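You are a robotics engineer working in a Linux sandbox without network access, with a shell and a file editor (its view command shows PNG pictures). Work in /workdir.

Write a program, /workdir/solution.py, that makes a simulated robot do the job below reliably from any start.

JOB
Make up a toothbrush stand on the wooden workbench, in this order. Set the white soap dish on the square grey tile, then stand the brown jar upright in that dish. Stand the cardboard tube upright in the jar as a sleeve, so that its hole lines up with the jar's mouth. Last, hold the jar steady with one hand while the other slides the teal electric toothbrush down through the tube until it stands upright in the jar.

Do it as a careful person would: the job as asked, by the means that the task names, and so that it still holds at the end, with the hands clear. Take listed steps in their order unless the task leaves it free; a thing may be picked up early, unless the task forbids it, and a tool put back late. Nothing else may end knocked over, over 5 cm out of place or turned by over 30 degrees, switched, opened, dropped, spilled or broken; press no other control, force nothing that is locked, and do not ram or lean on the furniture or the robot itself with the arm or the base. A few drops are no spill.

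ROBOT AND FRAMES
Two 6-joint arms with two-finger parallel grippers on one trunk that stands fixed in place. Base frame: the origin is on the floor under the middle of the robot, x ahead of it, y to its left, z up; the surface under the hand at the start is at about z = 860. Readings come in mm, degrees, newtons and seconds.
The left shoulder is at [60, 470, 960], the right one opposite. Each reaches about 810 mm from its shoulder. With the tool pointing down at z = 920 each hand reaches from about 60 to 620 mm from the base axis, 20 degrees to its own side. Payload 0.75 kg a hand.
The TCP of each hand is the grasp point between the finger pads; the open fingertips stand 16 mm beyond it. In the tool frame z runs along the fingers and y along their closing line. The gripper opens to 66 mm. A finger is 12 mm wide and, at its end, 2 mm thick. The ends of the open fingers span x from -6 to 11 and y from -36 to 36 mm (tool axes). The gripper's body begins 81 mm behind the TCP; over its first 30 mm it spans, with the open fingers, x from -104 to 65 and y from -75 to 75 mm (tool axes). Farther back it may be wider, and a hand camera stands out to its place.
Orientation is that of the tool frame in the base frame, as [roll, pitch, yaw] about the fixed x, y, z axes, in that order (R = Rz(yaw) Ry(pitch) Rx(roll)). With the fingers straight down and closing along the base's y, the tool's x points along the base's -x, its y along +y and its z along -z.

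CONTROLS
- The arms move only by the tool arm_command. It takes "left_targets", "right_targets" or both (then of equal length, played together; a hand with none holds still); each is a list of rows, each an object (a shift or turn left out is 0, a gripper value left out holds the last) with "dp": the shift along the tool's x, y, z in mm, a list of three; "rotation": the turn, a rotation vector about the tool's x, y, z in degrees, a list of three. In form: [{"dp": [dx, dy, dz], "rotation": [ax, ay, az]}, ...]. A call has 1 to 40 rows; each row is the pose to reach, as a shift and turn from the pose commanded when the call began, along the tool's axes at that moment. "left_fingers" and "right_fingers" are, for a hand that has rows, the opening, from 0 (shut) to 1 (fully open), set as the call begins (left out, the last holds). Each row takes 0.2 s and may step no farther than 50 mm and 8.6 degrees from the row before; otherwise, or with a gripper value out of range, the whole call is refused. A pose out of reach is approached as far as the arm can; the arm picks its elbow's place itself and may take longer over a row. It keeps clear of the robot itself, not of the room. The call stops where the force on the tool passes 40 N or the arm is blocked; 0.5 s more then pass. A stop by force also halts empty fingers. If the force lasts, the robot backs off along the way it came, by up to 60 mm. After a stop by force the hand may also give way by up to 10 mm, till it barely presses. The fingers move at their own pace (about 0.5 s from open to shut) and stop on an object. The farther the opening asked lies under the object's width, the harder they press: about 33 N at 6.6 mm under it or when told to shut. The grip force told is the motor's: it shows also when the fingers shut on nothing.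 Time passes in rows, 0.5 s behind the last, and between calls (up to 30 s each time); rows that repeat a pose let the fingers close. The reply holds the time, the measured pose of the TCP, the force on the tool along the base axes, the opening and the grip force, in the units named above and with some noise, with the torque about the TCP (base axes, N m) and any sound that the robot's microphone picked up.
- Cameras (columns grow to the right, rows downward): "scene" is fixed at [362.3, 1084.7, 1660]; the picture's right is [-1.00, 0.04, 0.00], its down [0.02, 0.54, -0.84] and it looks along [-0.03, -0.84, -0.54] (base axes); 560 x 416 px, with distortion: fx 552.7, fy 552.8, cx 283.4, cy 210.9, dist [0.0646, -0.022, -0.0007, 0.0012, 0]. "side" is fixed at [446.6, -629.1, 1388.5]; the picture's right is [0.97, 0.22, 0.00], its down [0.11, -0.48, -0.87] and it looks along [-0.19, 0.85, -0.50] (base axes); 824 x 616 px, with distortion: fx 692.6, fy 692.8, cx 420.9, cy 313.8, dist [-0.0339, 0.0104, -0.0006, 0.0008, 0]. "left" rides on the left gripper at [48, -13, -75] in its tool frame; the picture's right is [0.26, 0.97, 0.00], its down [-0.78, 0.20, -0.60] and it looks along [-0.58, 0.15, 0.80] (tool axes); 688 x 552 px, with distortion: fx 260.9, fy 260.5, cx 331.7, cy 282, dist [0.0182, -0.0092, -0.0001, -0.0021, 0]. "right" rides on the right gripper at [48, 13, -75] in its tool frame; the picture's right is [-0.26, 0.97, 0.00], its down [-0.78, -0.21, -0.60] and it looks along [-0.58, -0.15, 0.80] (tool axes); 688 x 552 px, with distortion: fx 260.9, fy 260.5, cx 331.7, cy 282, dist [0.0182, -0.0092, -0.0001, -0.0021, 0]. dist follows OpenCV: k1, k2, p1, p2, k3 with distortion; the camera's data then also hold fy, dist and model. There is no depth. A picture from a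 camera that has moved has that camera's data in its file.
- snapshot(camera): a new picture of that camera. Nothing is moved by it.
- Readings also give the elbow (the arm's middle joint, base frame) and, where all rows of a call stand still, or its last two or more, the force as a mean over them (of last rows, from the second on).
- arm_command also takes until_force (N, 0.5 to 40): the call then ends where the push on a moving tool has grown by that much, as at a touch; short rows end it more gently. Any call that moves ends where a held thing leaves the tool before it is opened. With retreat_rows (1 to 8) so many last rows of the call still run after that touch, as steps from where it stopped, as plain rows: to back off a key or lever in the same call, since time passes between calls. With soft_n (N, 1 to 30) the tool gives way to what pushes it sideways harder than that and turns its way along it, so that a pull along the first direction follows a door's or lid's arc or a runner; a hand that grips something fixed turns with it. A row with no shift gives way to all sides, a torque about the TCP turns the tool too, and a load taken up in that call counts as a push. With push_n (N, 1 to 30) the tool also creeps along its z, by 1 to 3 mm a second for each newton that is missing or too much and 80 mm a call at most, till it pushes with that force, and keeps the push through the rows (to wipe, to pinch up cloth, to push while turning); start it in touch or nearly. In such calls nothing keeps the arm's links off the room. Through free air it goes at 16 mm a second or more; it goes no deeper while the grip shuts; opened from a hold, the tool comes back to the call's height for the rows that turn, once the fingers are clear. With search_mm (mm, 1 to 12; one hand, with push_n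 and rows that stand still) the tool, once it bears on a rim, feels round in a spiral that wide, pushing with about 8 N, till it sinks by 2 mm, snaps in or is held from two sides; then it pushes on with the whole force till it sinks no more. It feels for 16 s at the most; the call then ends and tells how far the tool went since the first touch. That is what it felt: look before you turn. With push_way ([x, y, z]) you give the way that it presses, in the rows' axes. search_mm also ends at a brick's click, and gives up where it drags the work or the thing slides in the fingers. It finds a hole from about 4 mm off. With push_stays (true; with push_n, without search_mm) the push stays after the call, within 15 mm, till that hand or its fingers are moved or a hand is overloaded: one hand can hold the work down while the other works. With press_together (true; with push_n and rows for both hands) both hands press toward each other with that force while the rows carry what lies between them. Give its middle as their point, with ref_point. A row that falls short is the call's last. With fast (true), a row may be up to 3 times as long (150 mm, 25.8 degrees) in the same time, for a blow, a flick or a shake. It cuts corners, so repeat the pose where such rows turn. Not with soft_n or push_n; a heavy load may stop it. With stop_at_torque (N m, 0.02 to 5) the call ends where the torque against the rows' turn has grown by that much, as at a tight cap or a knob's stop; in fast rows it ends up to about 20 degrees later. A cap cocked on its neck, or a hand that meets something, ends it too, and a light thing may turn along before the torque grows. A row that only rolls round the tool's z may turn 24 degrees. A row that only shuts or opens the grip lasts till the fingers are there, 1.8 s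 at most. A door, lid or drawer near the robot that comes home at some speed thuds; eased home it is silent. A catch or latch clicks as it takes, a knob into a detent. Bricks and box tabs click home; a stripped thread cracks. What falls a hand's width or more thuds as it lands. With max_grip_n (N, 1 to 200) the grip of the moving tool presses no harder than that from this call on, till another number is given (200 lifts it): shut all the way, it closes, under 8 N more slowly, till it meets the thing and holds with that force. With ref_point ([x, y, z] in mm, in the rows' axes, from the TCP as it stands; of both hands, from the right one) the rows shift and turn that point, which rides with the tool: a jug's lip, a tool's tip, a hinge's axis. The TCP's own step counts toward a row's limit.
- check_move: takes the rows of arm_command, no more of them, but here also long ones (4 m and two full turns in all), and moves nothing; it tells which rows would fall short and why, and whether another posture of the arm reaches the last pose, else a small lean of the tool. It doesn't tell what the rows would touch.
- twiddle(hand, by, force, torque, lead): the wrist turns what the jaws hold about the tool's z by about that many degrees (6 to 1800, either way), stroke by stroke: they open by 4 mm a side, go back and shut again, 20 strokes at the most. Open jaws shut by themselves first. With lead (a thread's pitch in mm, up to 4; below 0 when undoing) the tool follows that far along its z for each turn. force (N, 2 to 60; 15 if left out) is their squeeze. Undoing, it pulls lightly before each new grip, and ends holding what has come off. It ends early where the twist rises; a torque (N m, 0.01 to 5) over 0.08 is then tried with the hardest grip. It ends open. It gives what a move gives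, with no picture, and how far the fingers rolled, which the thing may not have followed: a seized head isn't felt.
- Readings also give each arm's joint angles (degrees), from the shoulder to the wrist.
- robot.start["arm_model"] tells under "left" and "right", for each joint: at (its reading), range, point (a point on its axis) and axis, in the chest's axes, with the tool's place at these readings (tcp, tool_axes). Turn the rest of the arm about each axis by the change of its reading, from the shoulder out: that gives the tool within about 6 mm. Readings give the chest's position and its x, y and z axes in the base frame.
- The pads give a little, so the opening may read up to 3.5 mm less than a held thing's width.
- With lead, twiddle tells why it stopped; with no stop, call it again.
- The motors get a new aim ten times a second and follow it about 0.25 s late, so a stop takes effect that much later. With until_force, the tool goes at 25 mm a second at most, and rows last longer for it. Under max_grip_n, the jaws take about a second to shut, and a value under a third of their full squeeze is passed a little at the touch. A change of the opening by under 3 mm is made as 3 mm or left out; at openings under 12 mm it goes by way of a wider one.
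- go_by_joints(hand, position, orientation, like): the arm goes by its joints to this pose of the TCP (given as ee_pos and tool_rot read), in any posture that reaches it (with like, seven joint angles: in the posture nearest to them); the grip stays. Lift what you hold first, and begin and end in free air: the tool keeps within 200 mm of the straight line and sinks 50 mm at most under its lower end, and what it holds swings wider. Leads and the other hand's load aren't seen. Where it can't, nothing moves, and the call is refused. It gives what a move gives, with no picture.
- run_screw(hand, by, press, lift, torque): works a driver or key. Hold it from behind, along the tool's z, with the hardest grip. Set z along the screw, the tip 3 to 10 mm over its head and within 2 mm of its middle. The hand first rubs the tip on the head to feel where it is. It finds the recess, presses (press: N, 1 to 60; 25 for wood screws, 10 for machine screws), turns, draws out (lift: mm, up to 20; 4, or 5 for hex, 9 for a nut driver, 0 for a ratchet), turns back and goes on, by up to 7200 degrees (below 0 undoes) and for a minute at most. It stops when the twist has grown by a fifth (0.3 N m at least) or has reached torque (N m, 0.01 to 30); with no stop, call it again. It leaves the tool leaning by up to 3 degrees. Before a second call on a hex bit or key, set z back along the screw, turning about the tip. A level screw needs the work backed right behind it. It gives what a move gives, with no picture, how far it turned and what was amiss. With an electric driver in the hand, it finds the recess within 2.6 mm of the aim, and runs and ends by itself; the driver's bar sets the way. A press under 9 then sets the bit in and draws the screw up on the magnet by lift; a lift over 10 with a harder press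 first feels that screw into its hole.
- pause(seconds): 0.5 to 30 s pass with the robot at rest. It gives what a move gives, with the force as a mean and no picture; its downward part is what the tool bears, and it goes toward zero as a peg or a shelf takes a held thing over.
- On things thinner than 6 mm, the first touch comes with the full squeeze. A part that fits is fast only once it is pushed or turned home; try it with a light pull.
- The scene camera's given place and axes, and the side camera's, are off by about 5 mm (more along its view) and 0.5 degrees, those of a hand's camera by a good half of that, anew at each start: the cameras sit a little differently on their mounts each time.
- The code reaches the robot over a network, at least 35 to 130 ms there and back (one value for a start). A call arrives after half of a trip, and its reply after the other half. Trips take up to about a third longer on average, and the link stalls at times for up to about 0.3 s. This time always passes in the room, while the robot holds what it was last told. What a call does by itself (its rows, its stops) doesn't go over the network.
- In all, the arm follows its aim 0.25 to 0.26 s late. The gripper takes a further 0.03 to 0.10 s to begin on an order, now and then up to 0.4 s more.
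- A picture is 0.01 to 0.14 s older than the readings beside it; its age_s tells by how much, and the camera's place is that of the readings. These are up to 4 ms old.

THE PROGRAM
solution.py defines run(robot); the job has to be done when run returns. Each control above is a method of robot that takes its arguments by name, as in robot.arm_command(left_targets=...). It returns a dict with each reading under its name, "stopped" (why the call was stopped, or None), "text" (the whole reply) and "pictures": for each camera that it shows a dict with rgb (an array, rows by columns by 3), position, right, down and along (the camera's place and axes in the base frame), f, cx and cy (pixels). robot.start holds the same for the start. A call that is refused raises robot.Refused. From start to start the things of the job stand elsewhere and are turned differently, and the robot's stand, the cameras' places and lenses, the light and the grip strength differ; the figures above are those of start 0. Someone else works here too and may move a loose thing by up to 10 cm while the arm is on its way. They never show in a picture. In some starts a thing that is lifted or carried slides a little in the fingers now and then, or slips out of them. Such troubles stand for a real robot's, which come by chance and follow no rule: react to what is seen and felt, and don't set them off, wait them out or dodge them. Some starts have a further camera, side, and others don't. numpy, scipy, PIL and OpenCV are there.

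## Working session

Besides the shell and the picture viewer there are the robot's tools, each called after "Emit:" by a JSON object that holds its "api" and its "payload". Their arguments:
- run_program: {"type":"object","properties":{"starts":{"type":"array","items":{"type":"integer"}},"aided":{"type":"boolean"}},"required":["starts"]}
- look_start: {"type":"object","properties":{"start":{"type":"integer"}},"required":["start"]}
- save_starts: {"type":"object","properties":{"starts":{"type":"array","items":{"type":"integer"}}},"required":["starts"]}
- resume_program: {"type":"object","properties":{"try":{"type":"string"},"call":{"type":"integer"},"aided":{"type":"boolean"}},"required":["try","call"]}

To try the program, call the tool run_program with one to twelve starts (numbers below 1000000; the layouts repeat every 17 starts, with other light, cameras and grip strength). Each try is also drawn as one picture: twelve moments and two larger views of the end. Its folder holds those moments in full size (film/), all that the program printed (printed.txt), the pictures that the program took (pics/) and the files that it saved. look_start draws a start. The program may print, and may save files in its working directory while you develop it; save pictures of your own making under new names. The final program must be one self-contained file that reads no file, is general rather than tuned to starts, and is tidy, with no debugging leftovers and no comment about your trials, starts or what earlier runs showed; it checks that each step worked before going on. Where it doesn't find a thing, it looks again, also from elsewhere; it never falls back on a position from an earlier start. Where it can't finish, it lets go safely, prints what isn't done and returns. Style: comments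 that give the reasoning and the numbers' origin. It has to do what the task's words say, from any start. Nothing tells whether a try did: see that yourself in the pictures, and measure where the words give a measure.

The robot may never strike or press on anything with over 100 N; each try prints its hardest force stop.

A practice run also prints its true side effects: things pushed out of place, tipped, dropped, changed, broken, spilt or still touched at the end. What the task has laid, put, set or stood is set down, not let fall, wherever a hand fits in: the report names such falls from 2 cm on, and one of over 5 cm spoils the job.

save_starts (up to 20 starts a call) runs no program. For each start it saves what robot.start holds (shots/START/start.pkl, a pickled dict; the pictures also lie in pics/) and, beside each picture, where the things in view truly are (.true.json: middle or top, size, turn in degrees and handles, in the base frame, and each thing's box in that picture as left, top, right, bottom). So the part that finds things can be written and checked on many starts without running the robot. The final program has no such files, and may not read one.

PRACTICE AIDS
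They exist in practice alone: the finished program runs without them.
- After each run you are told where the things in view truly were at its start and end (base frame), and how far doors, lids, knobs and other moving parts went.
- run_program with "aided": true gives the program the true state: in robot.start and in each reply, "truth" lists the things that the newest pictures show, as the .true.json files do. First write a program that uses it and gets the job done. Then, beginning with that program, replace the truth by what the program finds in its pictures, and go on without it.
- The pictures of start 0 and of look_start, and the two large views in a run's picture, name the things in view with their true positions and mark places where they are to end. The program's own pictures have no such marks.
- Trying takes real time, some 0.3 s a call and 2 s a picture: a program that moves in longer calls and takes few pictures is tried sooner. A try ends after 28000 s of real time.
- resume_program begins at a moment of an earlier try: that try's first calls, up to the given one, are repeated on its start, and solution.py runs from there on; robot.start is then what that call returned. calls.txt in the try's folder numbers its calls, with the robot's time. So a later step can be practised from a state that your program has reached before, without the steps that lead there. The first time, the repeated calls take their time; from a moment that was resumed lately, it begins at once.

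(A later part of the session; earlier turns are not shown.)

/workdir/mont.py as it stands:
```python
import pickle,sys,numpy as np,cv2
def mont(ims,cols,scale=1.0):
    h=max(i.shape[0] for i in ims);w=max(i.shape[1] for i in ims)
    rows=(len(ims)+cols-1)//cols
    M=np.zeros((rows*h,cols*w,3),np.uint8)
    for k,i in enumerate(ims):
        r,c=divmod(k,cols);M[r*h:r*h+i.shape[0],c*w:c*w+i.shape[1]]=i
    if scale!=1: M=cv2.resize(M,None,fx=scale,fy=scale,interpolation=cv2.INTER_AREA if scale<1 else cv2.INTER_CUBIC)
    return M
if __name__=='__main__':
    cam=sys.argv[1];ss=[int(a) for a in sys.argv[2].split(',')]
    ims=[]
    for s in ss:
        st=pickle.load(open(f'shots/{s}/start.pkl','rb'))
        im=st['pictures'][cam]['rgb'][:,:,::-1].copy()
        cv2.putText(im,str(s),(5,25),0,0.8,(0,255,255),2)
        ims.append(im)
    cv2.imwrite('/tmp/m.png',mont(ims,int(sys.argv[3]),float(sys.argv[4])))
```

```bash
cd /workdir && cat src/f_job.py dev/note.py dev/log.py dev/t_ins.py rp.py
```

```text
# ---------------------------------------------------------------------------------- the job

STANDOFF = 70       # the hand stops this far back along its fingers for a last look
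EMPTY = 1.0         # an opening under this holds nothing; the dish's wall reads 3 mm
PATIENCE = 10       # setbacks before giving up
# Slides (mm) and swings (degrees) from which a held thing's outline is fitted, likeliest first.
SLIPS = ((0, 0), (7, 0), (14, 0), (0, 10), (0, -10), (-8, 0), (22, 0), (32, 0), (44, 0), (0, 22),
         (0, -22), (0, 38), (0, -38), (14, 12), (14, -12))
TIP_CORNERS = np.array([(-2.0, 0, 16), (9, 0, 17)])


def round_grips(height, short, tilts, rolls=(0, 180)):
    """Tool poses, in a round thing's frame, whose pads cross its axis at this height.  The TCP
    stays `short` of the axis; the pads' middle line lies at x = 3 in the tool."""
    heading, tilt, roll = combinations(range(0, 360, 10), tilts, rolls)
    return shift(0, 0, height) @ attitude(heading, tilt, roll) @ shift(-3, 0, -short)


def wall_grips(dish):
    """The dish is wider than the fingers open, so they pinch the middle of a wall, which
    flares by 15 degrees; tilting along the wall lengthens the reach."""
    wall, heading, tilt, roll = combinations(range(4), (0, 180), (0, 15, 30, 40, 50), (0, 180))
    return (turn(Z, 90 * wall) @ shift(0, dish.core[1 - wall % 2] + 13, 14) @ turn(X, -15)
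            @ attitude(heading, tilt, roll) @ shift(-3, 0, -11))


class Step:
    """Standing a thing on the floor of `seat`, lined up with `guide`, whose rim it has to pass.

    grips, opening, force: how it is taken; widths: the openings that mean a good grip;
    tolerance: how far it may stand from the guide's middle; liking: a cost for each grip.
    """

    def __init__(self, thing, seat, guide, grips, opening, force, widths, tolerance, liking):
        self.thing, self.seat, self.guide, self.grips = thing, seat, guide, grips
        self.opening, self.force, self.widths = opening, force, widths
        self.tolerance, self.liking = tolerance, liking(grips)

    def __str__(self):
        return f"the {self.thing.name} {'in' if self.depth() > 1 else 'on'} the {self.guide.name}"

    def goal(self):
        return shift(*self.guide.top()[:2], self.seat.pose[Z, 3] + self.seat.floor)

    def depth(self):
        """How far the thing's foot goes down past the guide's rim."""
        return self.guide.height - self.seat.floor * (self.guide is self.seat)

    def done(self):
        if self.thing.missing or self.guide.missing or self.seat.missing:
            return False
        miss = self.thing.pose[:3, 3] - self.goal()[:3, 3]
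        return (norm(miss[:2]) < self.tolerance and abs(miss[Z]) < 5
                and lean(self.thing.pose) < 8)


def steepness(grips):
    """Angle between the fingers and the thing's downward axis."""
    return 180 - lean(grips)


class Job(Bench):
    def __init__(self, robot):
        super().__init__(robot)
        tile, dish, jar, tube, brush = self.things
        self.steps = [
            # A long wall is nearer to the dish's weight than a short one.
            Step(dish, tile, tile, wall_grips(dish), 32, 25, (1, 8), 20,
                 lambda g: np.abs(g[:, X, 3]) / 40 + steepness(g) / 60),
            # At 36 mm the jar is 63 mm wide, so the fingers just fit, above the dish's rim.
            Step(jar, dish, dish, round_grips(36, 7, (40, 48, 55, 62, 68)), OPEN, 25, (56, 64.5), 16,
                 lambda g: np.abs(steepness(g) - 50) / 20),
            # Only the top 19 mm of the tube stay above the jar.  Card wants a light grip.
            Step(tube, jar, jar, round_grips(82, 9, range(35, 90, 10)), 62, 5, (33, 44), 8,
                 lambda g: np.abs(steepness(g) - 50) / 20),
            # The brush is held just above where the tube ends, the camera looking down it.
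            Step(brush, jar, tube, round_grips(105, 7, (55, 62, 70)), 60, 25, (17, 30), 10,
                 lambda g: 3.0 * (g[:, Z, X] < 0))]
        self.origin = None      # where the thing in hand was taken from

    def step_of(self, thing):
        return next(step for step in self.steps if step.thing is thing)

    def plan(self, step):
        """Choose the arm and the grip that serve best for both taking and setting down.
        Gives them and the arm's postures at the thing, over the goal and at the goal."""
        thing, best = step.thing, (np.inf,)
        # Both ends of the tube are alike, so either may become its foot.
        poses = [thing.pose] + [thing.pose @ shift(0, 0, thing.height) @ turn(Y, 180)] * (
            thing is self.tube)
        for arm, pose in itertools.product(self.arms, poses):
            taking = pose @ step.grips
            # The fingers have to point down and to close about level.
            usable = (taking[:, Z, Z] < -0.3) & (np.abs(taking[:, Z, Y]) < (
                0.4 if lean(pose) < 45 else 0.08))
            cost = step.liking + np.where(usable, 0, np.inf)
            for approach in (taking, taking @ shift(0, 0, -STANDOFF), shift(0, 0, 25) @ taking):
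                cost += self.strain(arm, approach, step.opening, (thing,))
            for k in np.argsort(cost)[:40]:
                if cost[k] >= best[0]:
                    break
                setting, extra = self.setting(arm, step, step.grips[k])
                q = arm.joints(np.array([taking[k], shift(0, 0, step.depth() + 15) @ setting, setting]))
                total = cost[k] + extra + np.abs(q[1] - q[0])[3:].sum() / 300
                if total < best[0]:
                    best = total, arm, pose, step.grips[k], q
        if len(best) == 1:
            raise Setback(f"no grip on the {thing.name} is within reach")
        note("plan", thing.name, round(best[0], 1), best[1].name, int(steepness(best[3])), best[4][[0, 2]].round().astype(int).tolist())
        thing.pose = best[2]
        return best[1], best[3], best[4]

    def setting(self, arm, step, grip):
        """The best tool pose for standing the thing at its goal, turned any way, and its cost."""
        poses = step.goal() @ turn(Z, np.arange(0, 360, 10)) @ grip
        touch = (step.thing, *self.things[:self.things.index(step.thing)])
        cost = sum(self.strain(arm, way, np.mean(step.widths), touch) for way in
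                   (poses, shift(0, 0, step.depth() + 20) @ poses, poses @ shift(0, 0, -STANDOFF)))
        if arm.load:
            cost += np.abs(arm.joints(poses) - arm.q)[:, 3:].sum(1) / 300
        other = self.other(arm)
        if step.thing is self.brush:
            # The other hand will come to the jar from about its own shoulder's side.
            eye = other.tool() @ other.mount if other.steadying else other.shoulder
            cost += end_on(eye[:3, 3] - step.goal()[:3, 3], poses)
        return poses[cost.argmin()], cost.min()

    def grasp(self, arm, thing, grip, step, force):
        """Go to a thing, look once more from close by, and close the fingers on it."""
        planned = thing.pose
        self.travel(arm, arm.joints(planned @ grip @ shift(0, 0, -STANDOFF)))
        if abs(arm.width - step.opening) > 3:
            arm.fingers(step.opening)
        for back in (27, 0):
            self.review(self.look(arm, *([self.other(arm), *self.fixed] if back else [])), thing)
            if norm(gap(thing.pose, planned)[:3]) > 12 or lean(inv(planned) @ thing.pose) > 12:
                raise Setback(f"the {thing.name} has been moved")
            # A round thing's turn about its axis means nothing, so the planned one is kept.
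            if not thing.core.any():
                spin = gap(inv(planned) @ thing.pose, np.eye(4))[5]
                thing.pose = thing.pose @ turn(Z, -spin)
            goal = thing.pose @ grip @ shift(0, 0, -back)
            if back:
                arm.settle(goal, 0.7)
            else:
                arm.move(goal, 3)
                if norm(gap(goal, arm.tool())[:3]) > 1.5:
                    arm.move(goal, 3, free=False)
        note("at", thing.name, gap(arm.tool(), goal)[:3], thing.middle(), _T(thing))
        arm.fingers(0, force)
        thing.views = []        # the fingers have drawn it to their middle
        if not step.widths[0] < arm.width < step.widths[1]:
            raise Setback(f"the fingers closed to {arm.width} mm, not on the {thing.name}")

    def fetch(self, arm, step, grip):
        """Take the step's thing and lift it a little."""
        self.grasp(arm, step.thing, grip, step, step.force)
        self.origin = step.thing.pose
        arm.load, arm.grip = step.thing, inv(grip)
        arm.move(shift(0, 0, 20) @ arm.tool(), SLOW)
        self.inspect_load(arm)

    def inspect_load(self, arm):
        """Measure how the thing lies in the fingers, where it may have slid down or swung.
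        Returns the views taken."""
        thing, tool = arm.load, arm.tool()
        if arm.width < EMPTY:
            raise Setback(f"the {thing.name} has slipped out of the fingers")
        views, pads = self.look(arm, self.other(arm), *self.fixed), tool @ shift(3, 0, 8)
        best = (0, None)
        for k, (slide, swing) in enumerate(SLIPS):
            start = shift(0, 0, -slide) @ pads @ turn(Y, swing) @ inv(pads) @ tool @ arm.grip
            share, pose = thing.fit(views, start, HELD, self.known(thing), pads[:3, 3])
            # The grip as last known is given up only for a clearly better fit.
            if share > best[0] + 0.03:
                best = share, pose
            if best[0] > 0.8 or (k > 4 and best[0] > SURE):
                break
        note("load", thing.name, arm.width, round(best[0], 2), gap(best[1], tool @ arm.grip), thing.middle(best[1]), _T(thing))
        if best[0] < 0.35:
            raise Setback(f"the {thing.name} can't be made out in the fingers")
        thing.pose, arm.grip = best[1], inv(tool) @ best[1]
        return views

    def line_up(self, arm, step):
        """Bring the thing upright over its goal, 10 mm above the rim, correcting by sight."""
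        thing = step.thing
        for _ in range(6):
            seated, cost = self.setting(arm, step, inv(arm.grip))
            if not np.isfinite(cost):
                raise Setback(f"the {thing.name} can't be brought to the {step.guide.name}")
            hover = shift(0, 0, step.depth() + 10) @ seated
            if norm(gap(hover, arm.tool())[:3]) > 15:
                self.travel(arm, arm.joints(shift(0, 0, 10) @ hover))
            arm.settle(hover)
            self.review(self.inspect_load(arm), step.guide)
            miss = thing.pose[:3, 3] - step.goal()[:3, 3]
            note("miss", miss[:2], round(lean(thing.pose), 1), step.guide.middle(), _T(step.guide))
            if norm(miss[:2]) < 2.5 and lean(thing.pose) < 2.5:
                return
        raise Setback(f"the {thing.name} doesn't line up with the {step.guide.name}")

    def lower(self, arm, step):
        """Slide the lined-up thing down onto its seat and let go.  The joints are so soft
        (0.6 N for each mm) that a catch shows as a stalled hand long before it does harm."""
        thing, depth = step.thing, step.depth()
        place = step.goal() @ turn(Z, np.degrees(np.arctan2(thing.pose[Y, X], thing.pose[X, X])))

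        def sink(height, pace):
            goal = shift(0, 0, height) @ place @ inv(arm.grip)
            arm.move(goal, pace, free=False)
            note("down", thing.name, round(height, 1), gap(arm.tool(), goal)[:3], arm.width)
            stall = gap(arm.tool(), goal)[Z]
            if stall > 5 and height + stall > 14:
                raise Setback(f"the {thing.name} catches in the {step.guide.name}")

        arm.settle(shift(0, 0, depth + 6) @ place @ inv(arm.grip), 0.8)
        if depth > 40:
            sink(depth - 14, 3)
            self.inspect_load(arm)
            if thing.pose[Z, 3] - place[Z, 3] > depth - 6 or lean(thing.pose) > 5:
                raise Setback(f"the {thing.name} catches on the rim of the {step.guide.name}")
            sink(depth / 2, SLOW)
        # 1 mm beyond the seat makes a light touch, unless the fingers would meet the rim first.
        spare = carry(inv(arm.grip), TIP_CORNERS)[:, Z].min() - depth
        stop = max(-1.0, 2.5 - spare)
        if stop > 15:
            raise Setback(f"the {thing.name} sits too high in the fingers")
        sink(stop + 7, SLOW)
        sink(stop, 2)
        self.release(arm)
        thing.pose = place

    def release(self, arm):
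        """Stop pressing, open the fingers and draw them back."""
        opening = self.step_of(arm.load).opening if arm.load else OPEN if arm.width > 15 else 32
        arm.move(arm.tool(), free=False)
        arm.load, arm.steadying = None, False
        arm.fingers(opening)
        arm.move(arm.tool() @ shift(0, 0, -STANDOFF), 6)

    def inspect(self, *things):
        """Measure how things stand that have just been set down or held."""
        views = self.look(*self.arms, *self.fixed)
        for thing in things:
            expected, others = thing.pose, self.known(thing)
            share, pose = thing.fit(views, expected, LEANING, others)
            note("stands", thing.name, round(share, 2), gap(pose, expected), thing.middle(pose), _T(thing))
            if share < 0.4:
                thing.missing = True
                continue
            if lean(pose) < 3 and abs(pose[Z, 3] - expected[Z, 3]) < 3:
                # It stands flat on its seat, which is known better than the pictures tell it.
                flat = shift(*(thing.middle(pose) - thing.middle(expected)) * (1, 1, 0)) @ expected
                pose = thing.fit(views, flat, NUDGED, others)[1]
            thing.seen(pose, views)

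    def steady(self, arm, step):
        """Hold the jar where it stands.  The hand comes in low and flat, with its camera
        beneath, which leaves the space over the tube to the brush."""
        other = self.other(arm)
        seated = shift(0, 0, -step.depth() - 10) @ other.tool()
        against = [other.q, *other.joints(np.array([seated, seated @ shift(0, 0, -STANDOFF)]))]
        grips = round_grips(38, 8, (58, 63, 68), (0,))
        poses = self.jar.pose @ grips
        cost = end_on(poses[:, :3, Z], seated) / 2 + sum(
            self.strain(arm, poses @ shift(0, 0, -back), OPEN, (self.jar, self.tube, self.dish),
                        against) for back in (0, STANDOFF))
        if not np.isfinite(cost.min()):
            raise Setback("the jar can't be reached to steady it")
        note("steady", round(cost.min(), 1), int(steepness(grips[cost.argmin()])), arm.joints(poses[cost.argmin()]), round(end_on(poses[cost.argmin(), :3, Z], seated), 1))
        self.grasp(arm, self.jar, grips[cost.argmin()], self.step_of(self.jar), 12)
        arm.steadying, self.tube.views = True, []

    def perform(self, step):
        """Carry out a step, or what is left of it if the thing is still in hand."""
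        arm = next((arm for arm in self.arms if arm.load), None)
        if not arm:
            arm, grip, postures = self.plan(step)
            self.watch(self.other(arm), step.guide.top(), postures)
            self.fetch(arm, step, grip)
        other = self.other(arm)
        self.line_up(arm, step)
        if step.thing is self.brush and not other.steadying:
            self.steady(other, step)
            self.line_up(arm, step)
        self.lower(arm, step)
        if other.steadying:
            self.release(other)
            self.inspect(self.jar, self.tube, self.brush)
        else:
            self.inspect(step.thing)
        for arm in self.arms:
            self.travel(arm, PARKED)
        self.review(self.look(*self.arms, *self.fixed))

    def put_back(self, arm):
        """Return the thing in hand to where it was taken from."""
        place = self.origin @ inv(arm.grip)
        self.travel(arm, arm.joints(shift(0, 0, 20) @ place))
        arm.move(place, 3, free=False)
        thing = arm.load
        self.release(arm)
        thing.pose, thing.missing = self.origin, True

    def recover(self, keep):
        """After a setback, get the hands into free air.  A thing that is still held is lifted
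        clear; it is kept for another go, or else put back to be gripped anew."""
        for arm in self.arms:
            if arm.load and arm.width < EMPTY:
                arm.load.pose, arm.load.missing, arm.load = None, True, None
                arm.move(shift(0, 0, 30) @ arm.tool() @ shift(0, 0, -30), 8)
            elif arm.load:
                guide = self.step_of(arm.load).guide
                if guide.distance(arm.load.pose[None, :3, 3])[0] < 12:
                    rise = guide.top()[Z] + 15 - arm.load.pose[Z, 3]
                    arm.move(shift(0, 0, rise) @ arm.tool(), SLOW)
                if not keep:
                    self.put_back(arm)
        for arm in self.arms:
            if arm.steadying and not self.other(arm).load or (
                    arm.idle() and self.clearance(arm, arm.q) < 15):
                self.release(arm)

    def work(self):
        """Do the first step that isn't done, until there is none."""
        troubled, setbacks = False, 0
        while setbacks < PATIENCE:
            try:
                if not self.calibration:
                    self.survey()
                if troubled:
                    self.recover(keep=setbacks % 3 > 0)
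                troubled = False
                for thing in self.things:
                    if thing.missing:
                        self.find(thing)
                held = [self.step_of(arm.load) for arm in self.arms if arm.load]
                step = next(iter(held + [step for step in self.steps if not step.done()]), None)
                if step is None:
                    return
                self.perform(step)
                if not step.done():
                    raise Setback(f"{step} doesn't look right")
            except Setback as setback:
                print("Setback:", setback)
                troubled, setbacks = True, setbacks + 1


def run(robot):
    job = Job(robot)
    try:
        job.work()
    except robot.Refused as refusal:
        print("A call was refused:", refusal)
    try:
        job.recover(keep=False)
    except (Setback, robot.Refused) as trouble:
        print("The hands could not be cleared:", trouble)
    undone = [step.thing.name for step in job.steps if not step.done()]
    print("Not in place: " + ", ".join(undone) if undone else "The toothbrush stand is made up.")

_NOTES=[]
def note(*a,quiet=False):
    s=' '.join(str(np.round(x,1)) if isinstance(x,np.ndarray) else str(x) for x in a)
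    _NOTES.append(f'#{len(_G[0].log) if _G else 0} '+s)
_G=[]
_print=print
def print(*a):
    note('!!',*a); _print(*a)
def _T(thing):
    return ('T', _G[0].truth.get(thing.name)) if _G and _G[0].truth else ''


# ---- development wrapper: logs every reply; can replay an earlier log up to a call first
import pickle, time, traceback
_run = run
class _Log:
    def __init__(s, robot):
        s._r = robot; s.Refused = robot.Refused; s.old = []
        if globals().get('RESUME'): s.old = pickle.load(open('/workdir/runs/%s/log.pkl' % RESUME[0], 'rb'))[:RESUME[1] + 1]
        s.start = s.old[0][2] if s.old else robot.start
        s.log = [('start', {}, s.start)]; s.truth = {}; s.keep(s.start)
    def keep(s, r):
        for t in r.get('truth', []):
            for k, n in dict(tile='spare floor tile',dish='soap dish',jar='refill jar',tube='cardboard roll core',brush='electric toothbrush').items():
                if t['name'] == n: s.truth[k] = [int(v) for v in t['centre'] + [t['tilt']]]
    def __getattr__(s, name):
        def call(**k):
            if len(s.log) < len(s.old):
                n, k, r = s.old[len(s.log)]; assert n == name, (len(s.log), n, name)
            else:
                try: r = getattr(s._r, name)(**k)
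                except s.Refused as e: s.log.append((name, k, {'refused': str(e)})); raise
            s.log.append((name, k, r)); s.keep(r); return r
        return call
def run(robot):
    np.set_printoptions(suppress=True, precision=1, linewidth=200)
    g = _Log(robot); _G.append(g)
    try: _run(g)
    except Exception: _print(traceback.format_exc()[-900:])
    finally: pickle.dump(g.log, open('log.pkl', 'wb')); open('notes.txt', 'w').write('\n'.join(_NOTES)+'\n')
RESUME=('008_start22',194)
class Done(Exception): pass
_move=Arm.move
def move(self,goal,pace=12,free=True):
    g=_G[0]
    if len(g.log)<=194: return _move(self,goal,pace,free)
    start=self.tool()
    for dz in (4,8,12,16,22,30,40,50,65,80):
        _move(self,shift(0,0,-dz)@start,4,False); r=g.log[-1][2]
        g.snapshot(camera='left'); g.snapshot(camera='side')
        _print(dz,self.load.pose[:3,3],self.load.pose[:2,2]*57,r['left_contact_force'],self.width,[g.truth[k] for k in('jar','tube','brush')],r['right_ee_pos'])
    raise Done
Arm.move=move
"""Replay a logged run offline. usage: from rp import *; job=replay(dir, upto, hook)"""
import pickle,glob,sys,os,time,builtins
import numpy as np
G={}
def load(path=None):
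    G.clear()
    src=open(path).read().split('# ---- development wrapper')[0] if path else ''.join(open(f).read() for f in sorted(glob.glob('/workdir/src/*.py')))
    exec(compile(src,path or 'src','exec'),G); return G
NAMES=dict(tile='spare floor tile',dish='soap dish',jar='refill jar',tube='cardboard roll core',brush='electric toothbrush')
class Stop(Exception): pass
class Fake:
    class Refused(Exception): pass
    def __init__(s,L,upto): s.L=L; s.i=0; s.start=L[0][2]; s.upto=upto; s.truth={}; s.note(s.start)
    def note(s,r):
        for t in r.get('truth',[]):
            for k,n in NAMES.items():
                if t['name']==n: s.truth[k]=dict(t,at=s.i)
    def __getattr__(s,name):
        def call(**k):
            if s.i+1>=min(len(s.L),s.upto): raise Stop('end')
            s.i+=1; n,kk,r=s.L[s.i]
            if n!=name or (n=='snapshot' and k!=kk): raise Stop(f'diverged at {s.i}: {name} {str(k)[:60]} vs {n} {str(kk)[:60]}')
            if 'refused' in r: raise s.Refused(r['refused'])
            s.note(r); return r
        return call
def replay(d,upto=10**6,hook=None,path=None):
    g=load(path); L=pickle.load(open(d+'/log.pkl','rb')); R=Fake(L,upto)
    job=None
    def note(*a,quiet=False):
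        if hook: hook(job,R,*a)
    g['note']=note
    job=g['Job'](R)
    try: job.work()
    except Stop as e: print('stop:',e)
    except g['Setback'] as e: print('setback:',e)
    return job,R
np.set_printoptions(suppress=True,precision=1,linewidth=200)
```

```bash
cd /workdir && cat t18.py t25.py off.py m.py; ls; ls tries 2>/dev/null | tail -30
```

```text
# planner on all layouts, from the true places
from off import *
import util, off
off._T=lambda t:''
for s in range(int(sys.argv[1]),17,2):
    st,T=util.shot(s)
    class R: start=st
    j=Job(R)
    for a in j.arms: a.q=PARKED.copy()
    for th in j.things:
        t=T[NAMES[th.name]]; th.pose=shift(*t['centre'][:2],860)@turn(Z,t['yaw'])
    j.tube.pose=shift(*T[NAMES['tube']]['centre'][:2],880.6)@shift(-45,0,0)@turn(Y,90)
    out=[]; t0=time.time(); off.note=lambda *a,**k:out.append(f"{a[1]} {a[2]} {a[3][0]} {a[4]}" if a[0]=='plan' else f"hold {a[1]} {a[2]} e{a[4]}")
    for step in j.steps:
        try:
            arm,g,q=j.plan(step)
            if step.thing is j.brush:
                arm.load,arm.grip,arm.width=j.brush,inv(g),23; arm.q=q[1]; j.brush.pose=arm.tool()@arm.grip
                o=j.other(arm); j.grasp=lambda a,th,g,*x:setattr(a,'q',a.joints(th.pose@g)); j.steady(o,step)
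                p,c=j.setting(arm,step,g); out.append(f"{c:.1f} turn {gap(p,arm.tool())[5]:.0f} room {j.clearance(arm,arm.joints(p),23,j.things):.0f} head {[int(np.degrees(np.arctan2(*a.tool()[1::-1,2]))) for a in j.arms]}")
            step.thing.pose=arm.tool(q[2])@inv(g)
        except Setback as e: out.append(str(e)); step.thing.pose=step.goal()
    print(s,j.tile.pose[:2,3],' | '.join(out),round(time.time()-t0))
print([q.round() for q in j.lookouts(j.right)])
# planner with one thing moved by up to 10 cm
from off import *
import util, off
off._T=lambda t:''; off.note=lambda *a,**k:None
rng=np.random.default_rng(int(sys.argv[1])); bad={}; n=0
for s in list(range(int(sys.argv[1]),17,2))*int(sys.argv[2]):
  st,T=util.shot(s)
  class R: start=st
  for mv in range(5):
    j=Job(R)
    for a in j.arms: a.q=PARKED.copy()
    for th in j.things:
        t=T[NAMES[th.name]]; th.pose=shift(*t['centre'][:2],860)@turn(Z,t['yaw'])
    j.tube.pose=shift(*T[NAMES['tube']]['centre'][:2],880.6)@shift(-45,0,0)@turn(Y,90)
    th=j.things[mv]; p0=th.pose
    while 1:
        a=rng.uniform(0,6.3); r=rng.uniform(50,100); th.pose=nudge(p0,np.r_[r*np.cos(a),r*np.sin(a),0,0,0,rng.uniform(-30,30)]); h=th.hull(th.pose)
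        if h[:,0].min()>215 and h[:,0].max()<545 and min(o.distance(h).min() for o in j.known(th))>8: break
    n+=1; where=th.middle()[:2].round().tolist()
    for step in j.steps:
        try:
            arm,g,q=j.plan(step)
            if step.thing is j.brush:
                arm.load,arm.grip,arm.width=j.brush,inv(g),23; arm.q=q[1]; j.brush.pose=arm.tool()@arm.grip
                o=j.other(arm); j.grasp=lambda a,th,g,*x:setattr(a,'q',a.joints(th.pose@g)); j.steady(o,step)
            step.thing.pose=arm.tool(q[2])@inv(g)
        except Setback as e: print(s,th.name,where,j.tile.pose[:2,3].round(),e); step.thing.pose=step.goal()
print(n)
import pickle,glob,time,sys,os
from mont import mont
def load_src(upto='z'):
    for f in sorted(glob.glob('/workdir/src/*.py')):
        if os.path.basename(f)[0]<=upto: exec(compile(open(f).read(),f,'exec'),globals())
load_src()
np.set_printoptions(suppress=True,precision=2,linewidth=200)
NAMES=dict(tile='spare floor tile',dish='soap dish',jar='refill jar',tube='cardboard roll core',brush='electric toothbrush')
def survey(d,n=99):
    L=pickle.load(open(d+'/log.pkl','rb'))
    class R: start=L[0][2]
    arms={h:Arm(R,h) for h in('left','right')}; V=[]
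    for i,(nm,k,r) in enumerate(L):
        if 'left_ee_pos' in r:
            for a in arms.values(): a.read(r)
        for c,p in r.get('pictures',{}).items():
            if i==0 and c not in arms: continue
            if len(V)<n: v=View(p,arms.get(c)); v.post={a:(a.q,a.width) for a in arms.values()}; v.name=c; V.append(v)
    for a in arms.values(): fit_mount(a,[v for v in V if v.arm is a])
    for v in V: v.mask_robot(v.post); v.pose[:]=v.expected()
    T={t['name']:t for t in L[0][2]['truth']}
    return list(arms.values()),V,{k:T[n] for k,n in NAMES.items() if n in T}
def img(v,mask=True,s=1):
    im=v.picture['rgb'][:,:,::-1].copy()
    if mask: im[v.robot>0,0]=140
    return cv2.resize(im,None,fx=s,fy=s,interpolation=cv2.INTER_CUBIC) if s!=1 else im
def dots(im,uv,col=(0,255,0),s=1,r=1):
    for u in uv.reshape(-1,2):
        if np.abs(u).max()<3000: cv2.circle(im,tuple(np.int32(((u+.5)*s-.5)*16)),int(r*12),col,-1,cv2.LINE_AA,4)
def stats(C):
    res={v:[] for v in C.views}
    for a,ra,b,rb,w in C.links:
        e=norm(on_bench(a,ra)[0]-on_bench(b,rb)[0],axis=1); res[a]+=list(e); res[b]+=list(e)
    for v in C.views: print(v.name[:2],len(res[v]),np.round(np.median(res[v]),2) if res[v] else '-',gap(v.pose,v.expected()).round(1) if not v.arm else np.round(norm(gap(v.pose,v.expected())[:3]),1),end=' | ')
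    print()
def cached(s):
    arms,V,T=survey(glob.glob(f'/workdir/runs/00[56]_start{s}')[0]); P,F=pickle.load(open(f'/workdir/cache/{s}.pkl','rb'))
    for a,f in zip(arms,F): a.fault=f
    for v,p in zip(V,P): v.pose[:]=p; v.robot[:]=0; v.mask_robot(v.post); v.grain=Grain(v,3.)
    return arms,V,T
def overlay(v,th,pose,others=(),size=200,reach=4,out=360):
    e=th.edges(v,pose,reach,others); c=v.project(carry(pose,np.array([[0,0,th.height/2]])))[0]
    if len(e)<6: return None
    uv=v.project(e[:,:3]); c=(uv.max(0)+uv.min(0))/2; size=max((uv.max(0)-uv.min(0)).max()*1.35,40); s=out/size
    M=np.array([[s,0,out/2-c[0]*s],[0,s,out/2-c[1]*s]]); im=cv2.warpAffine(v.picture['rgb'][:,:,::-1].copy(),M,(out,out),flags=cv2.INTER_CUBIC)
    f=lambda u:u*s+M[:,2]
    dots(im,f(uv),(0,255,0),r=1.2); dots(im,f(v.project(e[:,:3]+e[:,3:6]*e[:,6:7])[e[:,7]>.05]),(0,0,255),r=1.2)
    return im
import sys,cv2,glob,os
from mont import mont
# usage: m.py out cols scale files...
ims=[]
for f in sys.argv[4:]:
    im=cv2.imread(f); cv2.putText(im,os.path.basename(f)[:-4],(5,18),0,0.55,(0,255,255),1); ims.append(im)
cv2.imwrite(sys.argv[1],mont(ims,int(sys.argv[2]),float(sys.argv[3])))
__pycache__
ba.py
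ba1.pkl
ba13.pkl
ba7.pkl
ba8.pkl
cache
dev
err.pkl
fing.pkl
kin.py
lay.py
m.py
mk.sh
mont.py
mounts.pkl
off.py
pics
rp.py
runs
shots
solution.py
src
start0
t1.py
t10.py
t11.py
t12.py
t13.py
t14.py
t15.py
t16.py
t17.py
t18.py
t2.py
t20.py
t21.py
t22.py
t23.py
t24.py
t25.py
t26.py
t3.py
t4.py
t5.py
t6.py
t7.py
t8.py
t9.py
util.py
```

```bash
cd /workdir && cat dev/t_grip.py; ls runs | tail -30; for d in $(ls -d runs/* | tail -3); do echo $d; cat $d/printed.txt | head -40; done; free -m; df -h /workdir
```

```text
def pose_true(t,th):
    return np.array(t['centre']),t.get('tilt'),t['yaw']
def truth(robot,name):
    for n,k,r in robot.log[::-1]:
        for t in r.get('truth') or []:
            if t['name']==name: return t['centre'],t.get('tilt'),t['yaw']
def best(b,arm,poses,w,touch):
    c=b.strain(arm,poses,w,touch)[0]+b.strain(arm,poses@shift(0,0,-70),w,touch)[0]; note('cost',c.min()); return poses[c.argmin()]
def run(robot):
    b=Bench(robot); b.survey(); a=b.right
    # dish
    d=b.dish
    G=np.array([turn(Z,s)@shift(0,37.3,12)@attitude(h,20,0)@shift(-3.5,0,-12) for s in(0,180) for h in(0,180)])
    P=best(b,a,d.pose@G,30,(d,)); g=inv(d.pose)@P
    b.travel(a,a.joints(P@shift(0,0,-70))); a.fingers(30); b.review(b.look(a),d); P=d.pose@g
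    a.settle(P@shift(0,0,-25)); a.settle(P); b.look(a); a.fingers(0,20); b.look(a,'side'); note('dish w',a.width,truth(robot,'soap dish'))
    a.move(shift(0,0,30)@P); v=b.look(a,*b.fixed); note('lifted',a.width,truth(robot,'soap dish'))
    sh,p=d.fit(v,shift(0,0,30)@d.pose,np.array([4,4,4,10,10,10.]),b.known(d),P[:3,3]+(0,0,30),(14,10,7,4,2.5,1.5)); note(sh,gap(p,d.pose))
    a.move(P,SLOW); a.fingers(30); a.move(P@shift(0,0,-70)); b.review(b.look(a),d)
    # jar
    j=b.jar; a.fingers(66)
    for zz,short,tilt in((40,6,45),(25,8,55),(50,12,50)):
        G=np.array([shift(0,0,zz)@attitude(h,tilt,0)@shift(-3,0,-short) for h in range(0,360,10)])
        P=best(b,a,j.pose@G,66,(j,)); g=inv(j.pose)@P
        b.travel(a,a.joints(P@shift(0,0,-70))); b.review(b.look(a),j); P=j.pose@g; note('jar',truth(robot,'refill jar'))
        a.settle(P@shift(0,0,-28),.6); a.move(P,3,False); b.look(a); note('in',gap(a.tool(),P),truth(robot,'refill jar'))
        a.fingers(0,20); b.look(a,'side'); note('w',a.width,truth(robot,'refill jar'))
        a.move(shift(0,0,20)@P); b.look(a,'side'); note('lifted',a.width,truth(robot,'refill jar'))
        a.move(P,SLOW); a.fingers(66); a.move(P@shift(0,0,-70),SLOW); b.review(b.look(a,'side'),j); note('left',truth(robot,'refill jar'))
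003_start7
003_start8
004_start12
004_start2
005_start0
005_start2
006_start20
006_start22
006_start26
006_start29
007_start22
008_start0
008_start22
009_start22
010_start22
010_start35
010_start36
010_start37
011_start36
011_start40
011_start41
011_start42
011_start43
011_start44
011_start45
011_start46
011_start47
011_start48
012_start46
013_start46
runs/011_start48
runs/012_start46
{'right_fingers': 1.0, 'max_grip_n': 200} 63.6 10.0 
{'right_fingers': 1.0} 63.6 9.3 
{'right_fingers': 0.0, 'max_grip_n': 20} 63.2 18.6 
{'right_fingers': 1.0} 66.0 0.1 
{'right_fingers': 0.0, 'max_grip_n': 12} 63.6 10.1 
{'right_fingers': 0.0, 'max_grip_n': 200} 62.9 32.1 
{'right_fingers': 1.0} 66.0 0.1 
{'right_fingers': 0.0, 'max_grip_n': 25} 63.2 22.8 
{'right_fingers': 1.0, 'max_grip_n': 200} 66.0 0.0 
runs/013_start46
0 {'right_fingers': 0.0, 'max_grip_n': 25} 63.2 22.1 906.9
0 {'right_fingers': 0.0, 'max_grip_n': 2} 63.9 4.0 906.8
-12 {} 63.9 3.9 906.1
0 {'right_fingers': 0.0, 'max_grip_n': 2} 63.6 3.7 905.6
0 {'right_fingers': 1.0} 66.0 0.0 899.4
               total        used        free      shared  buff/cache   available
Mem:            3984         260        3819          13          57        3724
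Swap:              0           0           0
Filesystem      Size  Used Avail Use% Mounted on
/dev/vda        252G  5.1G   77G   7% /
```

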